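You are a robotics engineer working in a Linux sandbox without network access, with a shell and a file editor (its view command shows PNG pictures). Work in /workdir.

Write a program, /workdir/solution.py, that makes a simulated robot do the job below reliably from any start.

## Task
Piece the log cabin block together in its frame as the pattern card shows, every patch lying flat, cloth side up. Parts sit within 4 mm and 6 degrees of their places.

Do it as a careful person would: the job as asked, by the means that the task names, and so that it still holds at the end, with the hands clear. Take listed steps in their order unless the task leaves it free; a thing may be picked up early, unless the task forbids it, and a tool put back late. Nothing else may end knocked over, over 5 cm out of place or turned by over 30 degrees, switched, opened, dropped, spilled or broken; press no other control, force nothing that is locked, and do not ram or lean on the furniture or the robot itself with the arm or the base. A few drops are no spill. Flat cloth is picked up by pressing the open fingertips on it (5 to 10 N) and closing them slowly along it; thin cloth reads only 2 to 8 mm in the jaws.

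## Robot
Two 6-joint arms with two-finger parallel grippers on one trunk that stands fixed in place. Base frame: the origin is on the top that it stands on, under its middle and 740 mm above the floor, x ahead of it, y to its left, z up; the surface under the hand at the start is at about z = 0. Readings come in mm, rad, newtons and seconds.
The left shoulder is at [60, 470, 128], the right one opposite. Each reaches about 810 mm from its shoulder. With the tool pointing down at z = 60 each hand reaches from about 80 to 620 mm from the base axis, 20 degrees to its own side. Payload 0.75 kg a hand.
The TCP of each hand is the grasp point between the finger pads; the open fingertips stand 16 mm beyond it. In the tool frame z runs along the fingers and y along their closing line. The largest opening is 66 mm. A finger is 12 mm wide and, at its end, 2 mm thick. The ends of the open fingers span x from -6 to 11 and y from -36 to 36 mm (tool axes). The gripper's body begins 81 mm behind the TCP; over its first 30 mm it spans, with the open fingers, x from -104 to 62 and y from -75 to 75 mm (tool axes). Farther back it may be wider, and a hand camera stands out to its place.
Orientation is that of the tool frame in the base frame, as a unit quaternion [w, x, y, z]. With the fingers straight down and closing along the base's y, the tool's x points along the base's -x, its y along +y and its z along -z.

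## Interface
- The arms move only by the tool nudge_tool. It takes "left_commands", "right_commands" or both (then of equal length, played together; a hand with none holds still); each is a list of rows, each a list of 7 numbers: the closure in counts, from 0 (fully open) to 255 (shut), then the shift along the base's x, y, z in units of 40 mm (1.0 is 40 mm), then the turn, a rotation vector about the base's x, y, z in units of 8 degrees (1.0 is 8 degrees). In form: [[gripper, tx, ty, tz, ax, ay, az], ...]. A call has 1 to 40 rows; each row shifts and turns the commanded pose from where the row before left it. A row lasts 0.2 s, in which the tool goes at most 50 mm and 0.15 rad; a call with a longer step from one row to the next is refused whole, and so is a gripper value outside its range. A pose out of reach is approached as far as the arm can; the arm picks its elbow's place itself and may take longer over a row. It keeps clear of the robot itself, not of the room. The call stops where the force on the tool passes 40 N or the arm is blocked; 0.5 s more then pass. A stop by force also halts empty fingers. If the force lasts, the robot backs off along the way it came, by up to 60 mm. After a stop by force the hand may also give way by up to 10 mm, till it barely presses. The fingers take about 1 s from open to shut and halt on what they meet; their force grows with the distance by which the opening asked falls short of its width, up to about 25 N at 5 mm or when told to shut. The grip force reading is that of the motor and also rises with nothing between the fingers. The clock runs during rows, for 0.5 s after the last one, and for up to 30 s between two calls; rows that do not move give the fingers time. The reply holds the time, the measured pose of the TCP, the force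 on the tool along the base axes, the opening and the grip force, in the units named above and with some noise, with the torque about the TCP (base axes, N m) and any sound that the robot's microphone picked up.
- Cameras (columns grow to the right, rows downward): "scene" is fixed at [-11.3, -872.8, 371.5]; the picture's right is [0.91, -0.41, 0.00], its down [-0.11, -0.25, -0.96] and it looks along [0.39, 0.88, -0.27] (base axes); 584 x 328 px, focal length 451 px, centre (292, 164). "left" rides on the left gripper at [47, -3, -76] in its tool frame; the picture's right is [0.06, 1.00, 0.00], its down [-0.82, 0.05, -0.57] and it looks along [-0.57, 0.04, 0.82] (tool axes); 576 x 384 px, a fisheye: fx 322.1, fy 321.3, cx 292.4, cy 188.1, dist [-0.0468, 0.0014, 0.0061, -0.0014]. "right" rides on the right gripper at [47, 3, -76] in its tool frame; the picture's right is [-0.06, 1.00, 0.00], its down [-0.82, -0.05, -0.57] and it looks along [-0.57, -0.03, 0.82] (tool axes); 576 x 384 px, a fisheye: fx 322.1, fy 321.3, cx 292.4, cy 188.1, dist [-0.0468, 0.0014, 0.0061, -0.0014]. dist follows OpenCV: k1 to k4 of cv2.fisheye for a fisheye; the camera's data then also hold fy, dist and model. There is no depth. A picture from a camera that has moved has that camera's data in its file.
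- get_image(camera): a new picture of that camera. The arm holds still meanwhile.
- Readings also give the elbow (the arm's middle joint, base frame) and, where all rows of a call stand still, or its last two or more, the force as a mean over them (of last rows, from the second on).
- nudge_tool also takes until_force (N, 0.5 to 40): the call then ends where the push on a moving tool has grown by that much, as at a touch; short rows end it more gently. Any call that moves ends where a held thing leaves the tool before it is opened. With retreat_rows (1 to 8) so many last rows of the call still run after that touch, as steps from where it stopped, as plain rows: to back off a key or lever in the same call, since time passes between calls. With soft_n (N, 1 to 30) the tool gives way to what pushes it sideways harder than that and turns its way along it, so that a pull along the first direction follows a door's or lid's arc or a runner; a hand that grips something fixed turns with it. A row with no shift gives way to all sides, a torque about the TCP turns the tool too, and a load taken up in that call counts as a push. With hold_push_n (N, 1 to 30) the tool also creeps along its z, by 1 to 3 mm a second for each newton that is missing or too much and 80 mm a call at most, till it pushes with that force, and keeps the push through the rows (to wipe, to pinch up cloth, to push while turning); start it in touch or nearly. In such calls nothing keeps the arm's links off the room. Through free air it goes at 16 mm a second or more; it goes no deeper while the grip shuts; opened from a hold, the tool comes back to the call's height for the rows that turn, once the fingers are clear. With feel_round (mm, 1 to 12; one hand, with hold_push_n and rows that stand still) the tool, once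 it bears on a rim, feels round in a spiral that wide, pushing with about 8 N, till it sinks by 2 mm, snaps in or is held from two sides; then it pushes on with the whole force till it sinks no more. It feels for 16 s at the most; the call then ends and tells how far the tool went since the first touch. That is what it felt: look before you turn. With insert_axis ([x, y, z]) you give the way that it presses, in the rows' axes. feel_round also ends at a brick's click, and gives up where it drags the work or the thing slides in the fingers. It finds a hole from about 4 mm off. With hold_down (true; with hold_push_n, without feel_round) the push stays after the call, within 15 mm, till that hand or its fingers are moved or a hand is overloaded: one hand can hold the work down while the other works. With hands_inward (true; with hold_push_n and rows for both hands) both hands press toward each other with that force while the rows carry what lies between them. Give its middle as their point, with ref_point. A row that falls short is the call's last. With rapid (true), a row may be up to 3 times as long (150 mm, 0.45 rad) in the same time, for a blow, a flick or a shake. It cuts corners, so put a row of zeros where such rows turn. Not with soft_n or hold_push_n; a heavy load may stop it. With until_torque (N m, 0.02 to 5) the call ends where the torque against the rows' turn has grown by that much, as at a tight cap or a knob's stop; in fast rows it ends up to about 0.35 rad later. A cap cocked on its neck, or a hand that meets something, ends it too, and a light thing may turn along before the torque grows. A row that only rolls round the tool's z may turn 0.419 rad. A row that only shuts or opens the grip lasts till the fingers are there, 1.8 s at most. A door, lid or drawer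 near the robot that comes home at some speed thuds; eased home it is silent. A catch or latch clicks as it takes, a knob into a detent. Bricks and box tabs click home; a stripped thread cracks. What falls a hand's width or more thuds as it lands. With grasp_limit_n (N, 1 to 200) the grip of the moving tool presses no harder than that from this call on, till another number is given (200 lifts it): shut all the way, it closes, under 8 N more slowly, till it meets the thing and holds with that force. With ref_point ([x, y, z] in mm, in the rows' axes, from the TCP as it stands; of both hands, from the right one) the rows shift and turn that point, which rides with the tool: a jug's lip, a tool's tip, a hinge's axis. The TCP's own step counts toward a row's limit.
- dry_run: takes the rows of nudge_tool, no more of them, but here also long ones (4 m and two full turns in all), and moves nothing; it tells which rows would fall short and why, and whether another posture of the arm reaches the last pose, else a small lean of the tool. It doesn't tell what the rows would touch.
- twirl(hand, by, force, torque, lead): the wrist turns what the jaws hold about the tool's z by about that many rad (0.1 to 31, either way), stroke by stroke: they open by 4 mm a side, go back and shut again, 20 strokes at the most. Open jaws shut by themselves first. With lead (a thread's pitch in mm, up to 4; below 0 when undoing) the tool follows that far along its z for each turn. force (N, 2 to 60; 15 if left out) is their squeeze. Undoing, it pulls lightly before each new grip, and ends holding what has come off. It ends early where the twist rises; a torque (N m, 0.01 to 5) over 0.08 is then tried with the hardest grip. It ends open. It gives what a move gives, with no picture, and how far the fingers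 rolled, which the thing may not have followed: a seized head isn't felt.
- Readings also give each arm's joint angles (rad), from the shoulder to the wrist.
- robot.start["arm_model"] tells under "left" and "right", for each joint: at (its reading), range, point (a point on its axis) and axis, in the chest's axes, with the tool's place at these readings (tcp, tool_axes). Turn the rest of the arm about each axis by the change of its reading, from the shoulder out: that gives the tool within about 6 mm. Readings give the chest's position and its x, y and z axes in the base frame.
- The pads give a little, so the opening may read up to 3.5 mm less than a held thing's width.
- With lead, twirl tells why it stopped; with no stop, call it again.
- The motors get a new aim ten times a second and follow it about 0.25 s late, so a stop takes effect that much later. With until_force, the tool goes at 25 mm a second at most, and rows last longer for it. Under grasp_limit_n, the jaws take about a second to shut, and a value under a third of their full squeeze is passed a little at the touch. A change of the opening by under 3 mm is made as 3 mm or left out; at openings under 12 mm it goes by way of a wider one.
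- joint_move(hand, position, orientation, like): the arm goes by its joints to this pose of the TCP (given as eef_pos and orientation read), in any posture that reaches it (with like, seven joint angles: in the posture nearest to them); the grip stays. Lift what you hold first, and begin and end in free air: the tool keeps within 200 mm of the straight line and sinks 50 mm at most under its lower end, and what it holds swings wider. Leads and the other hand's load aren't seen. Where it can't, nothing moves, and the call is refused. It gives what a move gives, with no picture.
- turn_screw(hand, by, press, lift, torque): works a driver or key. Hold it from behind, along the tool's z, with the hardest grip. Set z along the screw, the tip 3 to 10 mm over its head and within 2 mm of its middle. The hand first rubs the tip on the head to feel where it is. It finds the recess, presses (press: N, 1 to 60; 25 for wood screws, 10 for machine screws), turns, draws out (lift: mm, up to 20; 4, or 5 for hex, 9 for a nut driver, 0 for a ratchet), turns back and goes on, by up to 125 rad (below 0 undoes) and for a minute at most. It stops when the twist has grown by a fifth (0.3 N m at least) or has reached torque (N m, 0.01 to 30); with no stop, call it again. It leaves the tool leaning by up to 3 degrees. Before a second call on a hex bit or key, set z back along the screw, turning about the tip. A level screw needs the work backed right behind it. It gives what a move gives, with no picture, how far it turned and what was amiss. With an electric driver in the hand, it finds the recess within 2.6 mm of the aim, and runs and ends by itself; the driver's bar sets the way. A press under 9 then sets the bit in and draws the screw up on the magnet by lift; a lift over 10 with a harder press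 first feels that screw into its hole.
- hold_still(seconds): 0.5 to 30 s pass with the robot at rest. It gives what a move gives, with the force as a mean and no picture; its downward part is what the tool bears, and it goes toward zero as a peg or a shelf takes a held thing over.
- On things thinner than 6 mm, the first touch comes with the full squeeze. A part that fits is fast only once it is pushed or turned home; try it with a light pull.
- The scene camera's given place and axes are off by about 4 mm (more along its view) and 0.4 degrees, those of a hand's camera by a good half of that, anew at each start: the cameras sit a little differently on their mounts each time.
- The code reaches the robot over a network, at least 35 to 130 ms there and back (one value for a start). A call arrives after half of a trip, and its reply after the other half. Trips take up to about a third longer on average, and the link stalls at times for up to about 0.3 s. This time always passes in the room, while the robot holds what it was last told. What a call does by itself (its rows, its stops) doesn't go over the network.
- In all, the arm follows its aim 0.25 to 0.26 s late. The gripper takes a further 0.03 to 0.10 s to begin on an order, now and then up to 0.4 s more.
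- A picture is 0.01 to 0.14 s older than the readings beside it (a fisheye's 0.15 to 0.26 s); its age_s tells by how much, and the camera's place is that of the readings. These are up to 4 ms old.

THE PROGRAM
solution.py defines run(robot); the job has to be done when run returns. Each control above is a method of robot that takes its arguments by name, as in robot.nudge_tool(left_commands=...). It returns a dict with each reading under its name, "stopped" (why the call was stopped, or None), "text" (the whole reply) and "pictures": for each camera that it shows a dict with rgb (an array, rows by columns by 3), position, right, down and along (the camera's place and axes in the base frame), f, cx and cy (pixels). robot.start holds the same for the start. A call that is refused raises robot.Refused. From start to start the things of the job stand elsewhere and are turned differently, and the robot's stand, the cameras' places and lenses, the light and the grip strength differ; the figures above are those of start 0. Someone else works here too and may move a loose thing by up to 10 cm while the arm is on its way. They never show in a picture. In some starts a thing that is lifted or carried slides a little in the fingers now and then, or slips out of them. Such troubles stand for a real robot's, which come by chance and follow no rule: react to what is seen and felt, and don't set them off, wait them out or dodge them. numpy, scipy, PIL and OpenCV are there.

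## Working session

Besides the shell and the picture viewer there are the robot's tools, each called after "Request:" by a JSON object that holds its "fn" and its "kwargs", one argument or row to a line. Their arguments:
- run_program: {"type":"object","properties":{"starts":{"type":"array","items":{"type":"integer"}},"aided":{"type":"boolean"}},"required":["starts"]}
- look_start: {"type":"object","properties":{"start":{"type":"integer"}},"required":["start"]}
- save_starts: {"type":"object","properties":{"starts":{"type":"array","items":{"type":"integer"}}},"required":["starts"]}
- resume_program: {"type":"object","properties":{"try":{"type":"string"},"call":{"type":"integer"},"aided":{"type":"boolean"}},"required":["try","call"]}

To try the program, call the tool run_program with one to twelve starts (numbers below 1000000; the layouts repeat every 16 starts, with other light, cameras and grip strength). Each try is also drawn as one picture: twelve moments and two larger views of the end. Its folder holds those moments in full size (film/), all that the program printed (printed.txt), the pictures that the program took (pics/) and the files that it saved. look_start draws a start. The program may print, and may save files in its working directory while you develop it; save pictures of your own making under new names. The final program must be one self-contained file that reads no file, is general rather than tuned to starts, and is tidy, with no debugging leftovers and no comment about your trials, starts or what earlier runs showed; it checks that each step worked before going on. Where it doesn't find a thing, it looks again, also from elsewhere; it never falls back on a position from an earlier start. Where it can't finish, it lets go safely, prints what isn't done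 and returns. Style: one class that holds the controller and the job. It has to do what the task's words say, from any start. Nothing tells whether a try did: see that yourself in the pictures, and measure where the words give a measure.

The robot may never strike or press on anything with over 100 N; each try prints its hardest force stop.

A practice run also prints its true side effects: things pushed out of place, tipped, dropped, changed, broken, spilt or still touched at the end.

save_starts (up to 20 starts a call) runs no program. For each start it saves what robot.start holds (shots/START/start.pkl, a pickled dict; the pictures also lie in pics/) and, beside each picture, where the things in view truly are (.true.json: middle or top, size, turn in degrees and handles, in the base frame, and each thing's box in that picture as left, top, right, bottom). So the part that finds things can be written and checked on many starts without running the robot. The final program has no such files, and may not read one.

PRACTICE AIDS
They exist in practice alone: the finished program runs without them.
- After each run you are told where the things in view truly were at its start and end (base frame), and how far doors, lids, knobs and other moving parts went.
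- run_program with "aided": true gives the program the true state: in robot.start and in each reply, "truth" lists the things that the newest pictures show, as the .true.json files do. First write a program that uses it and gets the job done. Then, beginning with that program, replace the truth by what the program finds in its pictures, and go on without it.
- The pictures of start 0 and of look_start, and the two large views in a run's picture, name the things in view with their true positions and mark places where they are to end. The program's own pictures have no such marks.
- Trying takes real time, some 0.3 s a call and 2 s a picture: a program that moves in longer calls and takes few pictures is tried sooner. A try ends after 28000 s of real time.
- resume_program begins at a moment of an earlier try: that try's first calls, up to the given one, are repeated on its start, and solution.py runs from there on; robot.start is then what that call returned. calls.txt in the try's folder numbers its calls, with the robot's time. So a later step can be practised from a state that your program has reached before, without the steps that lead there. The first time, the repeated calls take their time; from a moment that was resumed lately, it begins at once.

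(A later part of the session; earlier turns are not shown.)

```bash
cd /workdir && cat src/d_find.py
```

```text
    # ----------------------------------------------------------------- finding

    def overhead(self, view, height):
        """The picture laid out on a level plane: its places, their colours and which are in sight."""
        camera = self.camera(view)
        grid = GRAIN * (np.indices((SPAN, SPAN))[::-1].transpose(1, 2, 0) - (SPAN - 1) / 2)
        places = np.dstack([camera[0][:2] + grid, np.full((SPAN, SPAN), height)])
        pixels = project(view.lens, camera, places)
        seen = sample(view.hidden, pixels, borderValue=1) == 0
        seen &= np.linalg.norm(grid, axis=-1) < min(1.4 * (camera[0][2] - height), GRAIN * SPAN / 2)
        return places, sample(cv2.GaussianBlur(view.image, (0, 0), 0.7), pixels), seen

    def sight_frame(self, view):
        """How well a square of dark bars stands out in a picture, and its pose."""
        places, colours, seen = self.overhead(view, THICK)
        beside, middle = round((OUTER - INNER) / GRAIN) + 3, round((OUTER + INNER) / 2 / GRAIN)
        sightings = []
        for yaw in np.radians(range(-45, 45, 3)):
            light, score = turned(log_colour(colours).mean(-1), yaw), 0
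            for across in np.eye(2, dtype=int):
                ridge = np.minimum(moved_by(light, *beside * across), moved_by(light, *-beside * across)) - light
                ridge = np.clip(ridge / 0.4, 0, 1) * turned(seen, yaw)
                bars = np.sqrt(np.abs(cv2.blur(ridge, tuple(np.where(across, 3, 2 * middle).tolist()))))
                score = score + (moved_by(bars, *middle * across) + moved_by(bars, *-middle * across)) / 4
            place = turned(places, yaw).reshape(-1, 3)[score.argmax()]
            sightings.append((score.max(), (place * [1.0, 1, 0], about_z(yaw))))
        return min(sightings, key=lambda sighting: -sighting[0])

    def on_bracket(self, places):
        near, far = np.sort(np.abs(carry(invert(self.frame.pose), places)[:, :2])).T
        return (near > BRACKET[0]) & (far > OUTER) & (far < BRACKET[1])

    def taken(self, view, places, colours):
        """From 0 to 1: how surely these places show a known thing, or have no room for a patch."""
        origin, boxes = self.camera(view)[0], self.boxes()
        due = render(origin, places - origin, boxes)
        standing = np.array([box.body is not None and box.pose[0][2] > FLOOR / 2 for box in boxes])[due.first]
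        known = standing * (1 - unlikeness(colours, due.colours * view.table))
        foot = np.min([np.hypot(*(places - arm.shoulder)[:, :2].T) for arm in self.arms], axis=0) < FOOT
        no_room = (due.distance < 1 + 12 / (origin[2] - places[:, 2])) | foot | (np.abs(places[:, 1]) > TABLE_REACH)
        return np.max([no_room, 0.5 * known, 0.3 * self.on_bracket(places)], axis=0)

    def sight_patches(self, view, patches, height, bias=None):
        """For each patch, how unlike its top the likeliest place at this height is, and the pose."""
        places, colours, seen = self.overhead(view, height - BEVEL[2])
        seen = cv2.erode(seen.astype(np.uint8), cv2.getStructuringElement(cv2.MORPH_ELLIPSE, (11, 11))) > 0
        flanks = [round((patch.half - patch.bevel)[1] / GRAIN) for patch in patches]
        wrong = np.zeros((len(patches), SPAN, SPAN), np.float32)
        if seen.any():
            taken = self.taken(view, places[seen], cv2.blur(colours, (6, 6))[seen])
            for i, (patch, flank) in enumerate(zip(patches, flanks)):
                inner = cv2.blur(colours, (2 * flank - 4,) * 2)[seen]
                wrong[i, seen] = 2 * np.maximum(unlikeness(inner, patch.colours[5] * view.table), taken)
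            wrong[:, seen] += bias(places[seen]) if bias else 0
        best = [(np.inf, None)] * len(patches)
        for yaw in np.radians(range(0, 180, 4)):
            image, visible, steps = turned(colours, yaw), turned(seen, yaw) > 0.99, []
            for band, across in (((9, 1), (0, 1)), ((1, 7), (1, 0))):
                mean = log_colour(cv2.blur(image, band))
                step = moved_by(mean, *across) - moved_by(mean, *np.negative(across))
                steps.append(np.sqrt(np.einsum("ijc,ijc->ij", step, step)))
            for i, (patch, flank) in enumerate(zip(patches, flanks)):
                due = float(np.clip(0.5 * np.linalg.norm(np.log(patch.colours[5])), 0.06, 0.12))
                side, end = (cv2.exp(step / -due) for step in steps)
                cells = turned(wrong[i], yaw) + 0.6 * (moved_by(side, 0, flank) + moved_by(side, 0, -flank))
                cells[~visible] = 1.5
                middles = range(5 - 5 * patch.cells, 5 * patch.cells, 10)
                cost = sum(moved_by(cells, middle) for middle in middles) / patch.cells
                for middle, outward in ((middles[0], -5), (middles[-1], 5)):
                    cost += moved_by(np.where(visible, 0.5 * moved_by(end, outward), 0.4), middle)
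                if cost.min() < best[i][0]:
                    x, y, _ = turned(places, yaw).reshape(-1, 3)[cost.argmin()]
                    best[i] = cost.min(), lying(patch, x, y, yaw, max(0, height - 2 * patch.half[2]))
        return best

    def sight_card(self, view, feet):
        """Among cards standing at these places (x, y, yaw), the one most like a log cabin block."""
        camera, image = self.camera(view), cv2.blur(view.image, (7, 7))
        across = np.add.outer(range(-3, 4), (-0.33, 0.33)).ravel()
        cells = lattice(across, across, 0)
        points = cells * DRAWING_CELL + np.r_[DRAWING_AT, 0]
        cards = [compose((np.array([x, y, 0]), about_z(yaw) @ about_y(-CARD_SLOPE)), (CARD_HALF * [1, 0, 0], np.eye(3)))
                 for x, y, yaw in feet]
        pixels = project(view.lens, camera, np.array([carry(card, points) for card in cards]))
        hidden = sample(view.hidden, pixels, borderValue=1) > 0
        costs = np.array([np.where(hidden, 0.6, sample(unlikeness(image, patch.cloth * view.table), pixels))
                          for patch in self.patches])
        best = SimpleNamespace(cost=np.inf)
        for quarter, sense in itertools.product(range(4), (-1, 1)):
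            slots = log_cabin(quarter, sense)
            covers = [(np.abs((cells * PITCH - [x, y, 0]) @ about_z(yaw)) < patch.half).all(1)
                      for (x, y, yaw), patch in zip(slots, self.patches)]
            fits = costs @ np.array(covers, np.float32).T
            twins = [np.flatnonzero([patch.cells == length for patch in self.patches]) for length in range(1, 8)]
            choices = [np.array([fits[order, :, twin].sum(0) for order in (twin, twin[::-1])]) for twin in twins]
            total = sum(choice.min(0) for choice in choices) / len(cells)
            i = total.argmin()
            if total[i] < best.cost:
                order = np.concatenate([twin[::1 - 2 * choice[:, i].argmin()] for twin, choice in zip(twins, choices)])
                best = SimpleNamespace(cost=total[i], foot=feet[i], card=cards[i], hidden=hidden[i].mean(),
                                       slots=[slots[k] for k in order])
        return best

    def find_frame(self, arm):
        for heading, (x, y) in itertools.product((-1.0, 0.7), ((350, 0), (350, 140), (350, -140), (220, 0))):
            score, pose = self.sight_frame(self.snap(self.face([arm], np.array([x, y, 0]), 380, heading, 0.3)))
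            if score > 0.55:
                return self.put(self.frame, pose, (40, 40, 0.1, 0.001, 0.001, 0.2))
        raise Trouble("the frame is not found")

    def calibrate(self, arm):
        """Learn the arm's errors from views all round the frame; returns the table's colour in its camera."""
        side, is_first = np.sign(arm.shoulder[1]), self.frame.pose is None
        for start in (-1.0, -0.3, -1.7, 1.2):
            arm.errors = AS_READ.copy()
            self.doubt[arm.index] = self.doubt[:, arm.index] = 0
            self.doubt[arm.index, arm.index] = np.diag(ARM_DOUBT ** 2)
            if is_first:
                self.find_frame(arm)
            view = self.snap(self.face([arm], self.frame.pose[0], 380, side * start, 0.3))
            if self.find_fingertips(view):
                guess = twist_to(self.frame.pose, self.sight_frame(view)[1])
                guess[5] = wrap(guess[5], np.pi / 2)
                fits = [self.match(view, guess + [x, y, 0, 0, 0, 0]) for x in (0, -14, 14) for y in (0, -14, 14)]
                best = max(fits, key=lambda fit: fit.share)
                if best.share > 0.6:
                    self.keep(best)
                    fits = [self.look(self.face([arm], self.frame.pose[0], 300, side * heading, slant), share=0.65)
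                            for heading, slant in ((0.7, 0.3), (-2.6, 0.4), (2.1, 0.0))]
                    if fits.count(None) < 2:
                        return view.table
        raise Trouble(f"the {arm.name} camera's pictures do not fit the frame")

    def read_card(self, arm, table):
        """Find the pattern card behind the frame, and read each patch's slot from its drawing."""
        def best_card(point, feet):
            view = self.snap(self.face([arm], point, 430, 0, 0.9))
            view.table = table
            foot = self.sight_card(view, feet).foot
            near = lattice(range(-12, 13, 3), range(-12, 13, 3), np.radians(range(-6, 7, 2)))
            return self.sight_card(view, foot + near)

        for ahead, aside in itertools.product((300, 220), (0, 150, -150)):
            x, y, _ = self.frame.pose[0] + [ahead, aside, 0]
            feet = [x, y, 0] + lattice(range(-220, 60, 12), range(-220, 220, 12), np.radians(range(-24, 25, 8)))
            best = best_card(np.array([x, y + DRAWING_AT[1], 100]), feet)
            if best.cost < 0.55 and best.hidden > 0.03:
                best = best_card(carry(best.card, np.r_[DRAWING_AT, 0]), feet)
            if best.cost < 0.35 and best.hidden < 0.2:
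                self.card = best.card
                for patch, slot in zip(self.patches, best.slots):
                    patch.slot = slot
                return
        raise Trouble("the pattern card is not found")

    @staticmethod
    def freedom(patch):
        """How a patch that has fallen or been pushed may be off, in its own axes."""
        return np.array([3, 3, 4, 0.2, 5 / patch.half[0], min(0.15, 3 / patch.half[0])])

    def scan(self, point):
        """Look at a point; take up the patches that show plainly, and note the others' likely places."""
        missing = [patch for patch in reversed(self.patches) if patch.pose is None]
        if not missing:
            return
        view = self.snap(self.face(self.arms, point, 380))
        for patch, (cost, pose) in zip(missing, self.sight_patches(view, missing, THICK)):
            patch.hints.append(SimpleNamespace(cost=cost, place=pose[0]))
            if cost < 0.3 and self.heights(pose[0][None], patch)[0] < THICK / 2:
                self.put(patch, pose, 3 * RESTING)
        fit = self.match(view)
        mistaken = [patch for patch in missing if patch.pose is not None and not self.confirms(fit, patch)]
        for patch in mistaken:
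            patch.pose = None
        self.keep(self.match(view) if mistaken else fit)

    def guesses(self, view, patch, point, ruled_out=()):
        """For each way up, the likeliest first: how unlike the patch the best place near a point is, and the pose."""
        def bias(places):
            cost = np.hypot(*(places - point)[:, :2].T) / 500
            for pose in ruled_out:
                cost += (np.abs(carry(invert(pose), places))[:, :2] < (patch.half[0] + 5, 12)).all(1)
            return cost

        def afloat(form, pose):
            under = self.heights(carry(pose, np.outer(np.linspace(-1, 1, 15), form.half * [1, 0, 0])), patch, pose[0][2])
            return abs(pose[0][2] - form.half[2] - max(under[7], (under[:7].max() + under[8:].max()) / 2))

        forms = [SimpleNamespace(cells=patch.cells, **shape(patch, up)) for up in ("cloth", "side", "wood")]
        sightings = [self.sight_patches(view, forms, base + THICK, bias) for base in (0, FLOOR, 17, FLOOR + THICK)]
        guesses = [min((SimpleNamespace(cost=cost + 0.04 * max(0, afloat(form, pose) - 3), up=form.up, pose=pose)
                        for cost, pose in options), key=by_cost) for form, *options in zip(forms, *sightings)]
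        return sorted(guesses, key=by_cost)

    def evidence(self, view, patch):
        """For each face of a patch in sight, how much better its pixels are explained with the patch than without."""
        camera, boxes = self.camera(view), self.boxes()
        ends = project(view.lens, camera, carry(patch.pose, corners(patch.half)))
        pixels = np.argwhere(view.hidden[::2, ::2] == 0)[:, ::-1] * 2.0
        pixels = pixels[((pixels > ends.min(0)) & (pixels < ends.max(0))).all(1)]
        if not len(pixels):
            return []
        directions, seen = rays(view.lens, camera, pixels), sample(view.image, pixels)
        there, gone = (render(camera[0], directions, scene)
                       for scene in (boxes, [box for box in boxes if box.body is not patch]))
        gain = unlikeness(seen, gone.colours * view.table) - unlikeness(seen, there.colours * view.table)
        faces = [gain[(there.distance < gone.distance) & (there.face == face)] for face in range(6)]
        return [(face.mean(), min(len(face) / 40, 1)) for face in faces if len(face)]

    def try_out(self, patch, up, pose, views):
        """Fit a patch with this face up to several views: what speaks against it there, and its pose."""
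        vars(patch).update(shape(patch, up))
        self.put(patch, pose, self.freedom(patch))
        shares = []
        for view in views:
            fit = self.match(view)
            patch.pose = shifted(patch.pose, fit.change[patch.index])
            self.doubt[patch.index, patch.index] = fit.doubt[patch.index, patch.index]
            shares += [share for share in fit.support.get(patch.name, []) if share is not None]
        bottom = carry(patch.pose, lattice(np.linspace(-1, 1, 9), (-1, 0, 1), -1) * (patch.half - [4, 4, 0]))
        gaps = bottom[:, 2] - self.heights(bottom, patch, patch.pose[0][2])
        gains, weights = np.transpose([(0, 0.5)] + [face for view in views for face in self.evidence(view, patch)])
        cost = (RARITY[up] + 1 - sum(shares) / max(len(shares), 6) - 0.5 * np.average(gains, weights=weights)
                + 0.04 * min(np.maximum(-gaps - 2, 0).mean(), 8) + 0.01 * max(gaps.min() - 3, 0)
                + 0.4 * np.mean([self.print_belies(view, patch) for view in views])
                + 0.15 * (up == "side" and patch.pose[1][:, 0] @ patch.roll_axis < 0))
        pose, patch.pose = patch.pose, None
        return SimpleNamespace(cost=cost, up=up, pose=pose)

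    def trials(self, patch, point, views):
        """Try a patch in its slot and wherever the views suggest; on its side it may face either way, and lean."""
        def alike(a, b):
            return (a.up == b.up and np.allclose(a.pose[0], b.pose[0], atol=4)
                    and abs(wrap(yaw_of(a.pose[1]) - yaw_of(b.pose[1]), np.pi)) < 0.05)

        yield self.try_out(patch, "cloth", self.slot_pose(patch), views)
        tried, top = [], np.array([0, 0, WIDTH / 2])
        for i, view in enumerate(views):
            guesses = self.guesses(view, patch, point)
            for guess in guesses + self.guesses(view, patch, point, [guesses[0].pose]):
                if guess.cost < 1.4 and not any(alike(guess, other) for other in tried):
                    tried.append(guess)
                    for roll, spin in lattice((0, -0.7, 0.7), (0, np.pi)) if guess.up == "side" else [(0, 0)]:
                        axes = about_z(spin) @ turn([roll, 0, 0])
                        pose = compose(guess.pose, (top - axes @ top, axes))
                        yield self.try_out(patch, guess.up, pose, views[i:] + views[:i])

    def identify(self, patch, point, veer, limit):
        """Look at a place from three sides, and take up the trial that these views bear out best."""
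        views = [self.snap(self.face(self.arms, point, 220 + patch.half[0], veer + step, 0.35))
                 for step in (-2.1, 0, 2.1)]
        best = SimpleNamespace(cost=np.inf)
        for trial in self.trials(patch, point, views):
            best = min(best, trial, key=by_cost)
            if best.up == "cloth" and best.cost < 0.15:
                break
        if best.cost < limit:
            vars(patch).update(shape(patch, best.up), roll_axis=np.zeros(3))
            self.put(patch, best.pose, 0)
            with reported():
                self.measure(patch)
        return patch.pose is not None

    def find(self, patch):
        """Search for a patch where it was or seemed to be, then all over the table; then again, less strictly."""
        hints = sorted(patch.hints, key=by_cost)[:2]
        for veer, gate, limit in ((0.0, 1.0, 0.45), (1.0, 1.3, 0.56)):
            for hint in hints:
                if self.identify(patch, hint.place, veer, limit):
                    return
            for station in STATIONS:
                view = self.snap(self.face(self.arms, station, 380, 2 * veer or None))
                guess = self.guesses(view, patch, station)[0]
                if guess.cost < gate and self.identify(patch, guess.pose[0], veer, limit):
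                    return
        patch.hints, patch.tries = hints, patch.tries + 8
        raise Trouble(f"the {patch.name} patch is not found")

    def flat_pose(self, patch):
        """The patch's pose if it lies flat on what is under its middle, else None."""
        position, axes = patch.pose
        flat = lying(patch, *position[:2], yaw_of(axes), self.heights(position[None], patch, position[2])[0])
        lifts = (carry(patch.pose, corners(patch.half)) - carry(flat, corners(patch.half)))[:, 2]
        return flat if lifts.min() > -8 and lifts.max() < 4.5 else None

    @staticmethod
    def rim_of(patch):
        """Points round a patch's top, with a margin."""
        return carry(patch.pose, lattice(np.linspace(-1, 1, 5), (-1, 1), 1) * (patch.half + [6, 6, 0]))

    def measure(self, patch):
        """Look at a patch from where the hand is and from other sides, to learn how it lies."""
        self.loosen(patch, self.freedom(patch))
        self.look(self.active, patch)
        heading, found = heading_of(self.tool(self.active)), 0
        for step in (2.3, -2.3, 0):
            arm = self.face(self.arms, self.rim_of(patch), 150 + 1.3 * patch.half[0], heading + step, 0.45)
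            if self.look(arm, patch):
                flat, found = self.flat_pose(patch), found + 1
                if flat is not None:
                    rows = np.arange(len(self.doubt))[patch.index][2:5]
                    gain = self.doubt[:, rows] @ np.linalg.inv(self.doubt[np.ix_(rows, rows)]
                                                               + np.diag(RESTING[2:5] ** 2))
                    self.keep(SimpleNamespace(change=gain @ twist_to(patch.pose, flat)[2:5],
                                              doubt=self.doubt - gain @ self.doubt[rows]))
                if flat is not None or found == 2:
                    patch.unsure = False
                    return
        self.lose(patch, "is not where it should be")
```

```bash
cd /workdir && cat src/e_job.py
```

```text
    # ---------------------------------------------------------------- planning

    def heights(self, points, without, level=np.inf):
        """The height of whatever lies at these places, but for one patch and what lies above its level."""
        above = np.r_[points[:, :2].mean(0), 1e5]
        directions = np.c_[points[:, :2], np.full(len(points), THICK)] - above
        directions /= np.linalg.norm(directions, axis=1, keepdims=True)
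        boxes = [box for box in self.boxes() if box.body is not without and box.pose[0][2] < level + 5]
        heights = above[2] + directions[:, 2] * cast(above, directions, boxes)[2]
        return heights + BEVEL[2] * (heights > FLOOR + 2)

    def finger_room(self, pose, opening, patch):
        """How far the hand, from shut on a patch to this opening, keeps above everything else."""
        section = [(y, TIP[2]) for y in np.linspace(patch.half[1] + 0.5, opening / 2 + 3, 6)]
        section += [(opening / 2 + 3 + up / 2, TIP[2] - up) for up in (8, 16, 32)]
        points = [(x, y, z) for x in (-5, 0, 4, 8, 13) for y, z in section]
        points += [(x, opening / 2 + 30, -52) for x in (-28, 0, 28)]
        points = carry(pose, np.vstack([points, np.multiply(points, (1, -1, 1)), HAND_BODY]))
        return (points[:, 2] - self.heights(points, patch)).min()

    @staticmethod
    def holds(patch):
        """Ways to hold a patch: their cost, the opening and the tool's pose in the patch's axes."""
        alongs = [along for along in (0, -12, 12, -24, 24) if abs(along) < patch.half[0] - 12]
        grips = ((0, 19, GRIP_DEPTH), (1.5, 8, GRIP_DEPTH), (4, 8, GRIP_DEPTH - 3))
        for lean, along, (cost, play, depth) in itertools.product(np.radians(range(-25, 26, 5)), alongs, grips):
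            axes = tool_axes(0, lean)
            tip = np.array([along, 0, patch.half[2] - depth + 2 * abs(np.sin(lean))])
            yield SimpleNamespace(cost=cost + (lean / 0.26) ** 2 + (along / 15) ** 2,
                                  opening=2 * patch.half[1] + play, pose=(tip - axes @ TIP, axes))

    def effort(self, arm, patch, pose, hold, opening=None):
        """The strain of holding a patch so at a pose; with an opening, the fingers need room for it."""
        tool = compose(pose, hold.pose)
        strain = self.strain(arm, tool, opening or FULL_OPENING)
        return np.inf if strain < np.inf and opening and self.finger_room(tool, opening, patch) < 1 else strain

    def stance(self, arm, patch, pose, hold, taking):
        """The least effort among a patch's look-alike turns at a pose, and that turn."""
        spins = np.arange(0, 2 * np.pi - 0.1, np.pi / 2 if patch.half[0] == patch.half[1] else np.pi)
        return min((self.effort(arm, patch, spun(pose, spin), hold, taking and hold.opening), spin) for spin in spins)

    def can_take(self, patch, pose):
        """Whether a hand gets its fingers round a patch at this pose, in an ordinary way."""
        return any(self.stance(arm, patch, pose, hold, True)[0] < np.inf
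                   for arm in self.arms for hold in self.holds(patch) if hold.cost < 2.5)

    def cheapest(self, arm, patch, start, goals):
        """For each goal, the arm's cheapest way to move the patch there from the start."""
        takes = [(hold, *self.stance(arm, patch, start, hold, start is patch.pose)) for hold in self.holds(patch)]
        takes.sort(key=lambda take: take[0].cost + take[1])
        for goal in goals:
            best = SimpleNamespace(cost=np.inf)
            for hold, strain, spin in takes:
                if hold.cost + strain >= best.cost or np.linalg.norm(goal[0] - arm.shoulder) > 700:
                    break
                end_strain, end_spin = self.stance(arm, patch, goal, hold, False)
                if hold.cost + strain + end_strain < best.cost:
                    best = SimpleNamespace(cost=hold.cost + strain + end_strain, arm=arm, hold=hold, spin=spin,
                                           goal=spun(goal, end_spin), finish=self.lay)
            yield best

    def surroundings(self, patch, pose):
        """The heights under a patch at this pose and round it, as far as the fingers need room."""
        grid = lattice(np.linspace(-1, 1, 4 + 2 * patch.cells), np.linspace(-1, 1, 5), 0)
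        points = carry(pose, grid * (patch.half + [7, 17, 0]))
        return np.maximum(self.heights(points, patch), FLOOR * self.on_bracket(points))

    def free_spots(self, patch, poses):
        """The poses among these at which the patch can be put down, on the table or the frame's floor."""
        for pose in poses:
            heights = self.surroundings(patch, pose)
            if np.ptp(heights) < 1 and heights.max() < FLOOR + 1:
                yield raised(pose, heights.mean())

    def shared_spots(self, patch):
        """Free spots between the two arms."""
        grid = lattice(range(-14, 12), range(-20, 21), range(0, 180, 45)) * [PITCH / 2, PITCH / 2, np.radians(1)]
        poses = [compose(self.frame.pose, lying(patch, *spot)) for spot in grid]
        return list(self.free_spots(patch, [pose for pose in poses if abs(pose[0][1]) < 140]))

    def slot_pose(self, patch):
        return compose(self.frame.pose, lying(patch, *patch.slot, FLOOR))

    def plan(self, patch):
        """A patch's next move: to its slot, or first to where the other arm can take it; or None."""
        slot = self.slot_pose(patch)
        moves = [next(self.cheapest(arm, patch, patch.pose, [slot])) for arm in self.arms]
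        if min(move.cost for move in moves) > 3:
            spots = self.shared_spots(patch)
            onward = np.min([[move.cost for move in self.cheapest(arm, patch, slot, spots)]
                             for arm in self.arms], axis=0)
            for arm in self.arms:
                for move, rest in zip(self.cheapest(arm, patch, patch.pose, spots), onward):
                    move.cost, move.finish = move.cost + rest + 3, self.set_down
                    moves.append(move)
        best = min(moves, key=by_cost)
        return best if best.cost < np.inf else None

    @staticmethod
    def drawn_back(tilted, distance):
        return tilted[0] + distance * tilted[1][:, 2] * [1, 1, 0] / np.sin(ROLL), tilted[1]

    def plan_roll(self, patch):
        """The move that stands a patch on an edge, its side at +y turning to the top; or None."""
        tilt = turn([ROLL, 0, 0])
        edge = (np.array([0, 0, np.abs(tilt[2]) @ patch.half - patch.half[2]]), tilt)
        best = SimpleNamespace(cost=np.inf)
        for arm in self.arms:
            grid = lattice(range(250, 501, 50), arm.shoulder[1] * np.linspace(0.4, 1.2, 7), AROUND)
            goals = [compose(spot, edge) for spot in self.free_spots(patch, [lying(patch, *spot) for spot in grid])]
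            for spin in (0, np.pi):
                take, hold = min(((hold.cost + self.effort(arm, patch, spun(patch.pose, spin), hold, hold.opening), hold)
                                  for hold in self.holds(patch)), key=lambda take: take[0])
                for goal in goals:
                    cost = take + np.linalg.norm(goal[0] - patch.pose[0]) / 300
                    if cost < best.cost:
                        cost += max(self.effort(arm, patch, spun(pose, spin), hold, 2 * patch.half[1] + 2)
                                    for pose in (goal, self.drawn_back(goal, 24)))
                    if cost < best.cost:
                        best = SimpleNamespace(cost=cost, arm=arm, hold=hold, spin=spin, goal=spun(goal, spin),
                                               finish=self.roll_over)
        return best if best.cost < np.inf else None

    def in_frame(self, pose):
        return compose(invert(self.frame.pose), pose)

    def outward(self, patch):
        """The step by which a patch is to lie outside its slot, to leave room for those to come inside it."""
        if all(self.seated(other) for other in self.patches if other.cells < patch.cells or other.cells == 1):
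            return np.zeros(2)
        place, half = np.array(patch.slot[:2]), np.abs(about_z(patch.slot[2]) @ patch.half)[:2]
        rounds = np.round(np.abs(place) / PITCH).astype(int)
        return np.sign(place) * np.take(OUTWARD, rounds) * (half < PITCH / 2)

    def squared(self, patch, place, axes):
        """The pose of a patch at this place on the frame's floor, square with the frame and nearest to these axes."""
        yaw = np.pi / 2 * round((yaw_of(axes) - yaw_of(self.frame.pose[1])) / (np.pi / 2))
        return compose(self.frame.pose, lying(patch, *place, yaw, FLOOR))

    def way_in(self, patch, axes):
        """Where a patch goes down between its neighbours, and where it is then to lie."""
        place = np.array(patch.slot[:2])
        half = np.abs(about_z(patch.slot[2]) @ patch.half)[:2]
        low, high = half - INNER, INNER - half
        for other in self.patches:
            if other is not patch and other.pose is not None:
                points = carry(self.in_frame(other.pose), corners(other.half))[:, :2]
                first, last = points.min(0), points.max(0)
                for axis, across in ((0, 1), (1, 0)):
                    if max(first[across] - place[across], place[across] - last[across]) < half[across] - 6:
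                        if first[axis] + last[axis] < 2 * place[axis]:
                            low[axis] = max(low[axis], last[axis] + half[axis])
                        else:
                            high[axis] = min(high[axis], first[axis] - half[axis])
        home, poses = place + self.outward(patch), []
        for gap, stray in ((4.0, 4.0), (0.5, 2.2)):
            gap = np.minimum(gap, (high - low) / 2)
            spot = np.clip(np.clip(home, low + gap, high - gap), place - stray, place + stray)
            poses.append(self.squared(patch, spot, axes))
        return poses

    def misplacement(self, patch):
        """How far a patch is shifted (in the frame's axes) and turned from its slot."""
        position, axes = self.in_frame(patch.pose)
        period = np.pi / 2 if patch.cells == 1 else np.pi
        return position[:2] - patch.slot[:2], abs(wrap(yaw_of(axes) - patch.slot[2], period))

    def seated(self, patch):
        """Whether a patch is known to lie flat in its slot."""
        if patch.pose is None or patch.unsure or patch.holder or patch.up != "cloth":
            return False
        (shift, angle), flat = self.misplacement(patch), self.flat_pose(patch)
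        return flat is not None and flat[0][2] < THICK + 1 and np.hypot(*shift) < 3.5 and angle < np.radians(4.5)

    def neat(self, patch):
        """Whether a seated patch may be left alone: it lies well, and leaves room for those to come inside it."""
        (shift, angle), outward = self.misplacement(patch), self.outward(patch)
        wanted = np.hypot(*outward)
        lack = wanted - shift @ outward / wanted + angle * patch.half[0] if wanted else 0
        is_last = patch.cells == 1 or any(self.seated(other) for other in self.patches if other.cells < patch.cells)
        return patch.drags > 3 or np.hypot(*shift) < 2.8 and (lack < 1.7 or is_last or patch.drags > 1)

    # ---------------------------------------------------------------- handling

    def pick(self, patch, move):
        """Look at a patch closely, bring the fingers down round it and take it."""
        arm = move.arm

        def grip_pose(above):
            return compose(spun(patch.pose, move.spin), raised(move.hold.pose, above))

        def check(doubt):
            self.loosen(patch, doubt * RESTING)
            if not self.look(arm, patch):
                self.lose(patch, "is not where it was")

        patch.balks += 1
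        self.face([arm], patch.pose[0], 160 + patch.half[0], heading_of(grip_pose(0)), 0.5)
        check(2.0)
        self.set_opening(arm, move.hold.opening)
        self.travel(arm, self.within_reach(arm, grip_pose(GRIP_DEPTH + 20)))
        check(0.7)
        margin = min(3, move.hold.opening / 2 - patch.half[1] - 2)
        self.settle(arm, grip_pose(GRIP_DEPTH + 6), 0.7 * margin, 3, tries=3)
        patch.unsure = True
        self.land(arm, grip_pose(0), 1.5)
        self.set_opening(arm, 0)
        opening = arm.opening
        if abs(opening - 2 * patch.half[1] + 1.5) > 4:
            self.set_opening(arm, max(opening + 6, move.hold.opening))
            self.lose(patch, f"measures {opening} mm between the fingers")
        position, axes = compose(invert(self.tool(arm)), spun(patch.pose, move.spin))
        position[1] = 0
        self.put(patch, (position, about_y(np.arctan2(-axes[2, 0], axes[0, 0]))), (1, 0.6, 0.5, 0.02, 0.02, 0.015))
        patch.holder, patch.balks, arm.load = arm, 0, patch

    def watch(self, patch, doubt):
        """Measure how a patch sits in the fingers; it may have slid."""
        view, fits = self.snap(patch.holder), []
        for wider in (doubt, 4, 9):
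            self.loosen(patch, wider * HELD)
            fits.append(self.match(view))
            if self.confirms(fits[-1], patch):
                return self.keep(fits[-1])
        if not self.confirms(fits[0], patch, ends=False):
            raise Trouble(f"the {patch.name} patch is not seen in the fingers")
        return self.keep(fits[0])

    @staticmethod
    def holding(patch, pose, lift):
        """The tool's pose that has the held patch so high over a pose."""
        return compose(raised(pose, lift), invert(patch.pose))

    def bring_over(self, patch, pose):
        lift = CARRY_HEIGHT - carry(pose, corners(patch.half))[:, 2].min()
        self.travel(patch.holder, self.within_reach(patch.holder, self.holding(patch, pose, lift)))

    def let_go(self, patch):
        """Open the fingers a little and draw them up."""
        arm, (position, axes) = patch.holder, self.pose_of(patch)
        patch.holder = arm.load = None
        self.put(patch, lying(patch, *position[:2], yaw_of(axes), self.heights(position[None], patch)[0]), RESTING)
        self.set_opening(arm, 2 * patch.half[1] + 7)
        self.glide(arm, raised(self.tool(arm), 14))
        arm.grip = 0
        self.rise(arm)

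    def set_down(self, patch, pose):
        """Put the held patch down at a free spot."""
        self.bring_over(patch, pose)
        self.settle(patch.holder, self.holding(patch, pose, 12), 3, 3, tries=2)
        self.settle(patch.holder, self.holding(patch, pose, 1.5), 3, 1.5, tries=2)
        self.let_go(patch)

    def roll_over(self, patch, pose):
        """Stand the held patch on its edge; as the hand draws back, the upper finger pushes it over."""
        arm = patch.holder
        self.bring_over(patch, pose)
        self.watch(patch, 2.0)
        self.settle(arm, self.holding(patch, pose, 8), 3, 2, tries=3)
        self.land(arm, self.holding(patch, pose, 0), 3)
        steps = [self.holding(patch, self.drawn_back(pose, distance), -3) for distance in (0, 11, 24)]
        self.glide(arm, steps[0], learn=False)
        patch.roll_axis = np.cross([0, 0, 1], pose[1][:, 2])
        self.forget(patch, self.drawn_back(pose, 10)[0])
        self.set_opening(arm, 2 * patch.half[1] + 3)
        for step in steps[1:]:
            self.glide(arm, step, learn=False)
        self.rise(arm)

    def lay(self, patch, goal):
        """Let the held patch into its slot: a long one with one end first, up to the wall there."""
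        arm, slide = patch.holder, 2.5 * (patch.cells > 2)
        entry, rest = self.way_in(patch, goal[1])

        def tipped(end, along, lift, rise=0.0):
            pivot, axes = patch.half * [end, 0, -1], about_y(end * rise / (2 * patch.half[0]))
            return self.holding(patch, compose(entry, (pivot - axes @ pivot + [end * along, 0, 0], axes)), lift)

        end = min((1, -1), key=lambda end: self.strain(arm, tipped(end, 0, 0, THICK), WIDTH, 0))
        self.bring_over(patch, entry)
        for doubt, margin in ((2.0, 1.5), (0.8, 0.7)):
            self.watch(patch, doubt)
            entry, rest = self.way_in(patch, goal[1])
            self.settle(arm, tipped(end, -slide, THICK + 4), margin, 2, tries=5)
        lift = max(1.2, 1.5 - self.finger_room(self.holding(patch, rest, 0), WIDTH + 7, patch))
        if slide:
            for along, rise in ((-slide, THICK + 3 - lift), (slide, THICK + 3 - lift), (slide, 0)):
                self.glide(arm, tipped(end, along, lift, rise), learn=False)
        else:
            self.settle(arm, tipped(end, 0, lift), 2.5, 2, tries=2)
        self.settle(arm, self.holding(patch, rest, lift), 0.7, 1.2, tries=4)
        self.let_go(patch)
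        for other in self.patches:
            other.waiting = False
            if self.seated(other):
                self.loosen(other, 0.5 * RESTING / [1, 1, 5, 1, 1, other.cells])

    def drag(self, patch, points, shift):
        """Press the shut fingertips on the easiest of these points of a patch's top, and draw it along."""
        options = []
        for arm, point, yaw, lean in itertools.product(self.arms, points, AROUND, np.radians(range(-20, 21, 10))):
            axes = tool_axes(yaw, lean)
            pose = point - np.r_[shift / 4, 0] - axes @ TIP, axes
            cost = (self.strain(arm, pose, 0) + (lean / 0.26) ** 2 + np.linalg.norm(point - points[0]) / 40
                    + (arm is not self.active) + 0.2 * abs(wrap(yaw - heading_of(self.tool(arm)), 2 * np.pi)))
            options.append((cost, arm, pose))
        cost, arm, pose = min(options, key=lambda option: option[0])
        patch.balks = 0
        if cost == np.inf:
            raise Trouble(f"no hand reaches the {patch.name} patch")
        self.take_turn(arm)
        self.rise(arm)
        self.set_opening(arm, 0)
        self.travel(arm, self.within_reach(arm, raised(pose, 35)))
        self.look(arm)
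        patch.unsure, patch.drags = True, patch.drags + 1
        self.land(arm, raised(pose, 5), 1.5)
        self.glide(arm, raised(pose, -4), learn=False)
        pressed, lead = self.tool(arm), np.zeros(2)
        depth = 4 * np.clip(PRESS / max(arm.force[2], 1), 1, 2.2)
        for _ in range(6):
            rest = shift - (carry(self.tool(arm), TIP) - carry(pressed, TIP))[:2]
            if rest @ shift < 0.3 * np.hypot(*shift):
                break
            lead += rest
            self.glide(arm, shifted(pressed, np.r_[lead, -depth, 0, 0, 0]), learn=False)
        patch.pose = shifted(patch.pose, np.r_[shift, 0, 0, 0, 0])
        self.glide(arm, raised(self.tool(arm), 12), learn=False)
        self.rise(arm)

    @staticmethod
    def press_points(patch):
        """The middle of a patch's top and a point toward each end, in its own axes."""
        return lattice(np.array([0, -0.7, 0.7]) * (patch.half[0] - 13), 0, patch.half[2])

    def ease_in(self, patch):
        """Draw a patch that lies a little off, or is caught on an edge, into its slot."""
        points = self.press_points(patch)
        tops, axes = carry(patch.pose, points), patch.pose[1]
        if self.flat_pose(patch) is None:
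            shift = (carry(self.way_in(patch, axes)[1], points) - tops)[0, :2]
            return self.drag(patch, tops[:1], shift + 2.5 * axes[:2, 2] / np.hypot(*axes[:2, 2]))
        shifts = (carry(self.squared(patch, patch.slot[:2] + self.outward(patch), axes), points) - tops)[:, :2]
        worst = np.argmax(np.hypot(*shifts.T) + [1, 0, 0])
        self.drag(patch, tops[[worst]], shifts[worst])

    def ease_out(self, patch):
        """Draw a patch that the fingers cannot get round toward a place where they can."""
        def drawback(shift):
            poses = [shifted(patch.pose, np.r_[steps * shift, 0, 0, 0, 0]) for steps in (1, 3)]
            far = min(np.linalg.norm(poses[0][0] - arm.shoulder * [1, 0.7, 0] - [260, 0, 0]) for arm in self.arms)
            barred = sum(not self.can_take(patch, pose) for pose in poses)
            return self.surroundings(patch, poses[0]).sum() + far + 100 * barred

        shift = min((15 * about_z(angle)[:2, 0] for angle in AROUND), key=drawback)
        self.drag(patch, carry(patch.pose, self.press_points(patch)), shift)
```

```bash
cd /workdir && cat src/f_main.py src/x_dev1.py src/x_run2.py
```

```text
    # ----------------------------------------------------------------- the job

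    def put_aside(self, patch):
        """Put a held patch down at a free spot, or failing that where it is."""
        arm, hold = patch.holder, SimpleNamespace(pose=invert(patch.pose))
        spots = [(*self.stance(arm, patch, spot, hold, False), spot) for spot in self.shared_spots(patch)]
        strain, spin, spot = min(spots, key=lambda option: option[0], default=(np.inf, 0, None))
        if strain < np.inf:
            with reported():
                self.set_down(patch, spun(spot, spin))
        if patch.holder:
            position, axes = self.pose_of(patch)
            base = self.surroundings(patch, (position, axes)).max()
            self.set_down(patch, lying(patch, *position[:2], yaw_of(axes), base))

    def free_hands(self):
        """After a trouble: put down what is still held, and lift the fingers clear."""
        for arm in self.arms:
            if arm.load:
                self.put_aside(arm.load)
            self.rise(arm)

    def advance(self, patch):
        """Take the next step that brings a patch nearer to lying in its slot."""
        if patch.pose is None:
            self.find(patch)
        elif not patch.unsure:
            shift, angle = self.misplacement(patch)
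            near = np.hypot(*shift) < 10 and angle < 0.2 and patch.pose[0][2] < FLOOR + THICK + 5
            if patch.up != "cloth":
                near, move = False, self.plan_roll(patch)
            else:
                move = None if near and (self.flat_pose(patch) or patch.tries % 2) else self.plan(patch)
            if move is None and not (near or patch.waiting) and self.can_take(patch, patch.pose):
                patch.waiting = True
            elif move is None or patch.balks > 1:
                (self.ease_in if near else self.ease_out)(patch)
            else:
                self.pick(patch, move)
                move.finish(patch, move.goal)
        if patch.unsure and patch.pose is not None:
            self.measure(patch)

    def urgency(self, patch):
        """A lost patch comes first, then one that lies on others; one that waits for room comes last."""
        return np.inf if patch.pose is None else max(self.pose_of(patch)[0][2], 22) * (not patch.waiting)

    def sew(self):
        """Work on the patches from the outermost inward, till none is left."""
        while True:
            todo = [patch for patch in reversed(self.patches)
                    if patch.tries < 24 and not (self.seated(patch) and self.neat(patch))]
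            if not todo:
                return
            patch = max(todo, key=self.urgency)
            patch.tries += 1
            with reported():
                self.free_hands()
                self.advance(patch)

    def inspect(self):
        """Look the block over from two sides; a patch that shows in neither view is in doubt."""
        laid, fits = [patch for patch in self.patches if self.seated(patch)], []
        for patch in laid:
            self.loosen(patch, RESTING)
        for heading in (0.8, -0.8):
            fits.append(self.look(self.face(self.arms, self.frame.pose[0] + [0, 0, THICK], 300, heading, 0.3)))
        for patch in laid:
            patch.unsure = not any(fit and self.confirms(fit, patch) for fit in fits)
        return all(self.seated(patch) for patch in laid)

    def run(self):
        left, right = self.arms
        with reported():
            self.read_card(left, self.calibrate(left))
            self.calibrate(right)
            for station in STATIONS:
                with reported():
                    self.scan(station)
            for patch in reversed(self.patches):
                if patch.pose is None:
                    with reported():
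                        self.find(patch)
            for _ in range(3):
                self.sew()
                if self.inspect():
                    break
        for step in (self.free_hands, self.free_hands, lambda: self.park(left), lambda: self.park(right)):
            with reported():
                step()
        undone = [patch.name for patch in self.patches if not self.seated(patch)]
        print("Not in place: " + ", ".join(undone) if undone else "The block is pieced together.")


# ---- development harness
import pickle, copy, traceback, builtins
np.set_printoptions(suppress=True, linewidth=200, precision=2)
ORDER = "red cream yellow green teal pink white blue purple orange beige brown black".split()
LOG = open('say.txt', 'w')


def print(*a):
    builtins.print(*a)
    builtins.print('PRINT', *a, file=LOG, flush=True)


class Spy:
    def __init__(self, robot):
        self.r, self.start, self.truth, self.t, self.n = robot, robot.start, {}, 0, 0
        self.note(robot.start)
        self.Refused = robot.Refused

    def note(self, reply):
        if 'truth' in reply:
            self.truth.update({t['name'].split()[0]: t for t in reply['truth']})
        self.t = reply.get('t', self.t)
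        if reply.get('stopped'):
            builtins.print('STOP', reply['stopped'], file=LOG)
        self.reply = reply if 'left_contact_force' in reply else getattr(self, 'reply', None)
        return reply

    def __getattr__(self, name):
        if name == 'reply':
            raise AttributeError
        def call(**kw):
            self.n += 1
            return self.note(getattr(self.r, name)(**kw))
        return call


def sup(fit):
    return ' '.join(k[:3] + ':' + ''.join('-' if s is None else str(min(9, int(s * 10))) for s in v) for k, v in sorted(fit.support.items()))


class Dev(Quilter):
    def __init__(self, robot):
        super().__init__(Spy(robot))
        self.record, self.idents = [], []

    def say(self, *a):
        builtins.print('[%.0f #%d]' % (self.robot.t, self.robot.n), *a, file=LOG, flush=True)

    def snap(self, arm):
        view = super().snap(arm)
        state = copy.deepcopy({k: v for k, v in self.__dict__.items() if k in ('arms', 'frame', 'patches', 'doubt', 'card', 'active')}, {id(x): None for a in self.arms for x in (a.lens, a.blind)})
        picture = dict(view.lens); picture['rgb'] = cv2.imencode('.png', picture['rgb'])[1]
        self.record.append(dict(n=self.robot.n, arm=arm.name, picture=picture, state=state, truth=dict(self.robot.truth)))
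        return view

    def match(self, view, frame_seen=None):
        fit = super().match(view, frame_seen)
        d = twist_to(self.camera(view), camera_pose(view.arm, view.joints, view.arm.errors + fit.change[view.arm.index]))
        if not self.hush: self.say('match', view.arm.name[0], 'dcam', d[:3].round(1), (d[3:] * 1e3).round(0), 'sh%.0f' % (100 * fit.share), sup(fit))
        return fit

    def keep(self, fit):
        super().keep(fit)
        self.record[-1]['after'] = dict(errors=[a.errors.copy() for a in self.arms], poses={b.name: b.pose for b in [self.frame, *self.patches]})
        return fit

    def compare(self, what, patch):
        t = self.robot.truth.get(patch.name)
        if patch.pose is None:
            return self.say(what, patch.name, 'unknown', t)
        pose = self.pose_of(patch)
        n = pose[1][:, 2]
        text = patch.up + ' est %s yaw %.1f tilt %.1f' % (pose[0].round(1), np.degrees(yaw_of(pose[1])), np.degrees(np.arccos(n[2])))
        if patch.holder:
            text += ' held %s' % patch.pose[0].round(1)
        elif patch.slot is not None and np.hypot(*self.misplacement(patch)[0]) < 30:
            text += ' off %s' % self.misplacement(patch)[0].round(1)
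        if t:
            text += ' | true %s %s tilt %s err %s' % (t['centre'], t['yaw'], t['tilt'], (pose[0] - t['centre']).round(1))
        self.say(what, patch.name, text)

    def watch(self, patch, doubt):
        super().watch(patch, doubt)
        self.compare('WATCH', patch)

    def measure(self, patch):
        try:
            super().measure(patch)
        finally:
            self.compare('MEASURED', patch)

    def find(self, patch):
        super().find(patch)
        self.compare('FOUND', patch)

    def guesses(self, view, patch, *a):
        self.quiet = True
        g = super().guesses(view, patch, *a)
        self.quiet = False
        self.say('  guesses', patch.name, ' '.join('%s %.2f%s' % (x.up, x.cost, x.pose[0].round()) for x in g))
        return g

    quiet = False

    def try_out(self, patch, up, pose, views):
        self.hush, c = True, 0
        g = super().try_out(patch, up, pose, views)
        self.hush = False
        t = self.robot.truth.get(patch.name)
        self.say('  trial', 'T' if t and np.linalg.norm(g.pose[0] - t['centre']) < 12 else ' ', '%-5s %.2f -> %.2f' % (g.up, c, g.cost), g.pose[0].round(), 'tilt %.0f' % np.degrees(np.arccos(g.pose[1][2, 2])))
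        return g

    def identify(self, patch, point, veer, limit):
        self.say('IDENTIFY', patch.name, point.round(), veer)
        self.idents.append((self.robot.n, patch.name, point))
        return super().identify(patch, point, veer, limit)

    hush = False

    def print_belies(self, view, patch):
        b = super().print_belies(view, patch)
        return b

    def plan_roll(self, patch):
        t = time.process_time()
        move = super().plan_roll(patch)
        self.say('==== ROLL', patch.name, patch.up, move and (move.arm.name, round(move.cost, 1), move.goal[0].round(), np.degrees(yaw_of(move.goal[1])).round()), '%.1fs' % (time.process_time() - t))
        return move

    def sight_patches(self, view, patches, height, *a):
        best = super().sight_patches(view, patches, height, *a)
        if not self.quiet: self.say('  sight', height, ' '.join('%s %.2f%s' % (p.name[:3], c, pose[0][:2].round()) for p, (c, pose) in zip(patches, best) if c < 1.55))
        return best

    def sight_card(self, view, feet):
        b = super().sight_card(view, feet)
        self.say('  card %.2f hidden %.2f' % (b.cost, b.hidden), np.round(b.foot, 2), all(np.allclose(s, dict(zip(ORDER, log_cabin(3, 1)))[p.name]) for s, p in zip(b.slots, self.patches)))
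        return b

    def plan(self, patch):
        t = time.process_time()
        move = super().plan(patch)
        if move:
            self.say('====', patch.name, move.arm.name, 'cost %.1f' % move.cost, move.finish.__name__, 'lean %.0f' % np.degrees(np.arcsin(move.hold.pose[1][0, 2])), move.hold.pose[0], move.hold.opening, move.goal[0].round(), '%.1fs' % (time.process_time() - t))
        else:
            self.say('====', patch.name, 'no plan')
        return move

    def drag(self, patch, point, shift):
        self.say('DRAG', patch.name, point[0], shift)
        super().drag(patch, point, shift)

    def settle(self, arm, pose, level=0.6, height=1.2, tries=6, learn=True):
        self.trace = []
        try:
            ok = super().settle(arm, pose, level, height, tries, learn)
            self.say('  settle', ok, ' '.join(self.trace))
        finally:
            self.trace = None
        return ok

    trace = None

    def glide(self, arm, pose, learn=True):
        super().glide(arm, pose, learn)
        d = twist_to(pose, self.tool(arm))
        if self.trace is not None:
            self.trace.append('(%.1f %.1f %.1f|%.0f)' % (*d[:3], 1e3 * d[5]))
        elif not learn:
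            self.say('  glide', d[:3].round(1), (1e3 * d[3:]).round(), self.robot.reply.get(arm.name + '_contact_force'))

    def travel(self, arm, goal):
        super().travel(arm, goal)
        d = twist_to(tool_pose(arm, goal, arm.errors), self.tool(arm))
        self.say('  travel', arm.name[0], self.tool(arm)[0].round(0), 'err', d[:3].round(1), (d[3:] * 1e3).round(0))

    def save(self):
        pickle.dump(self.record, open('log.pkl', 'wb'))
        pickle.dump(self.idents, open('idents.pkl', 'wb'))
        for p in self.patches:
            self.compare('END', p)


def run(robot):
    q = Dev(robot)
    try:
        q.run()
    except Exception:
        print(traceback.format_exc())
    finally:
        q.save()
```

```bash
cd /workdir && grep -n -A14 "DRAG" runs/024_start47/say.txt | cut -c1-200 | head -150
```

```text
223:[424 #214] DRAG purple [188.85 424.    18.1 ] [12.99 -7.5 ]
224-[432 #215]   travel r [ 302. -470.  259.] err [1.7 0.1 1. ] [1. 4. 7.]
225-[436 #217]   travel l [183. 386.  68.] err [1.2 1.3 0.3] [-1.  3.  3.]
226-[436 #218] match l dcam [-0.1  0.1 -0.3] [-0.  0. -0.] sh75 pur:8799
227-[438 #219]   settle True (-1.2 -1.4 0.4|1)
228-[439 #220]   glide [-0.3 -1.4  3.4] [-0. -4. -0.] [-5.3, 2.1, 24.1]
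229-STOP stopped in row 3 (left hand): the force on the tool passed its limit at 45 N (the readings are from after the stop); the commanded pose is now the measured one
230-PRINT the left arm stopped in row 3 (left hand): the force on the tool passed its limit at 45 N (the readings are from after the stop); the commanded pose is now the measured one
231-[442 #223] match l dcam [-0.1  0.1 -0. ] [0. 0. 0.] sh71 pur:8689
232-[449 #224]   travel l [213. 355. 158.] err [ 1.4 -0.7  1.4] [ 7. -1. -2.]
233-[449 #225] match l dcam [-0.4  0.1  0.3] [ 0. -1. -1.] sh79 pin:---8 pur:7938 red:9889
234-[449 #225] MEASURED purple cloth est [198.4 417.5   9. ] yaw 75.5 tilt 0.1 | true [200.0, 414.0, 9.0] 76.0 tilt 0 err [-1.6  3.5  0. ]
235-[449 #225] ==== purple no plan
236:[449 #225] DRAG purple [198.34 417.48  18.01] [12.99 -7.5 ]
237-[459 #227]   travel l [201. 416.  69.] err [0.3 0.3 1. ] [ 1. -4.  2.]
238-[459 #228] match l dcam [-0.3 -0.2 -0.4] [-0.  0. -1.] sh72 pur:8699
239-[461 #229]   settle True (-0.2 -0.6 0.2|-0)
240-[462 #230]   glide [1.5 0.1 3.2] [-0. -3.  1.] [-5.3, 1.6, 27.6]
241-[463 #231]   glide [-3.   2.9  4. ] [2. 4. 3.] [-12.7, 7.8, 36.5]
242-[464 #232]   glide [-2.7  4.1  3.8] [4. 3. 4.] [-14.4, 8.9, 36.5]
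243-[465 #233]   glide [-1.3  4.5  4. ] [5. 4. 4.] [-14.7, 8.5, 34.3]
244-[466 #234]   glide [-0.7  0.8 -2.4] [-2.  3. -2.] [0.0, -0.6, -1.8]
245-[468 #236] match l dcam [-0. -0.  0.] [ 0.  0. -0.] sh71 pur:8698
246-[474 #237]   travel l [229. 345. 154.] err [ 0.8 -1.3  0.2] [ 2. -1. -1.]
247-[474 #238] match l dcam [-0.2 -0.   0.4] [ 0. -1. -1.] sh76 pin:-8-8 pur:7839 red:8979
248-[474 #238] MEASURED purple cloth est [213.8 409.9   9. ] yaw 76.1 tilt 0.0 | true [215.0, 407.0, 9.0] 76.0 tilt 0 err [-1.2  2.9  0. ]
249-[474 #238] ==== purple left cost 4.6 lay lean -10 [ 6.67  0.   16.11] 35.0 [305.   8.  17.] 1.4s
250-[478 #239]   travel l [195. 352. 135.] err [-0.4 -0.7 -0. ] [-1. -2. -2.]
```

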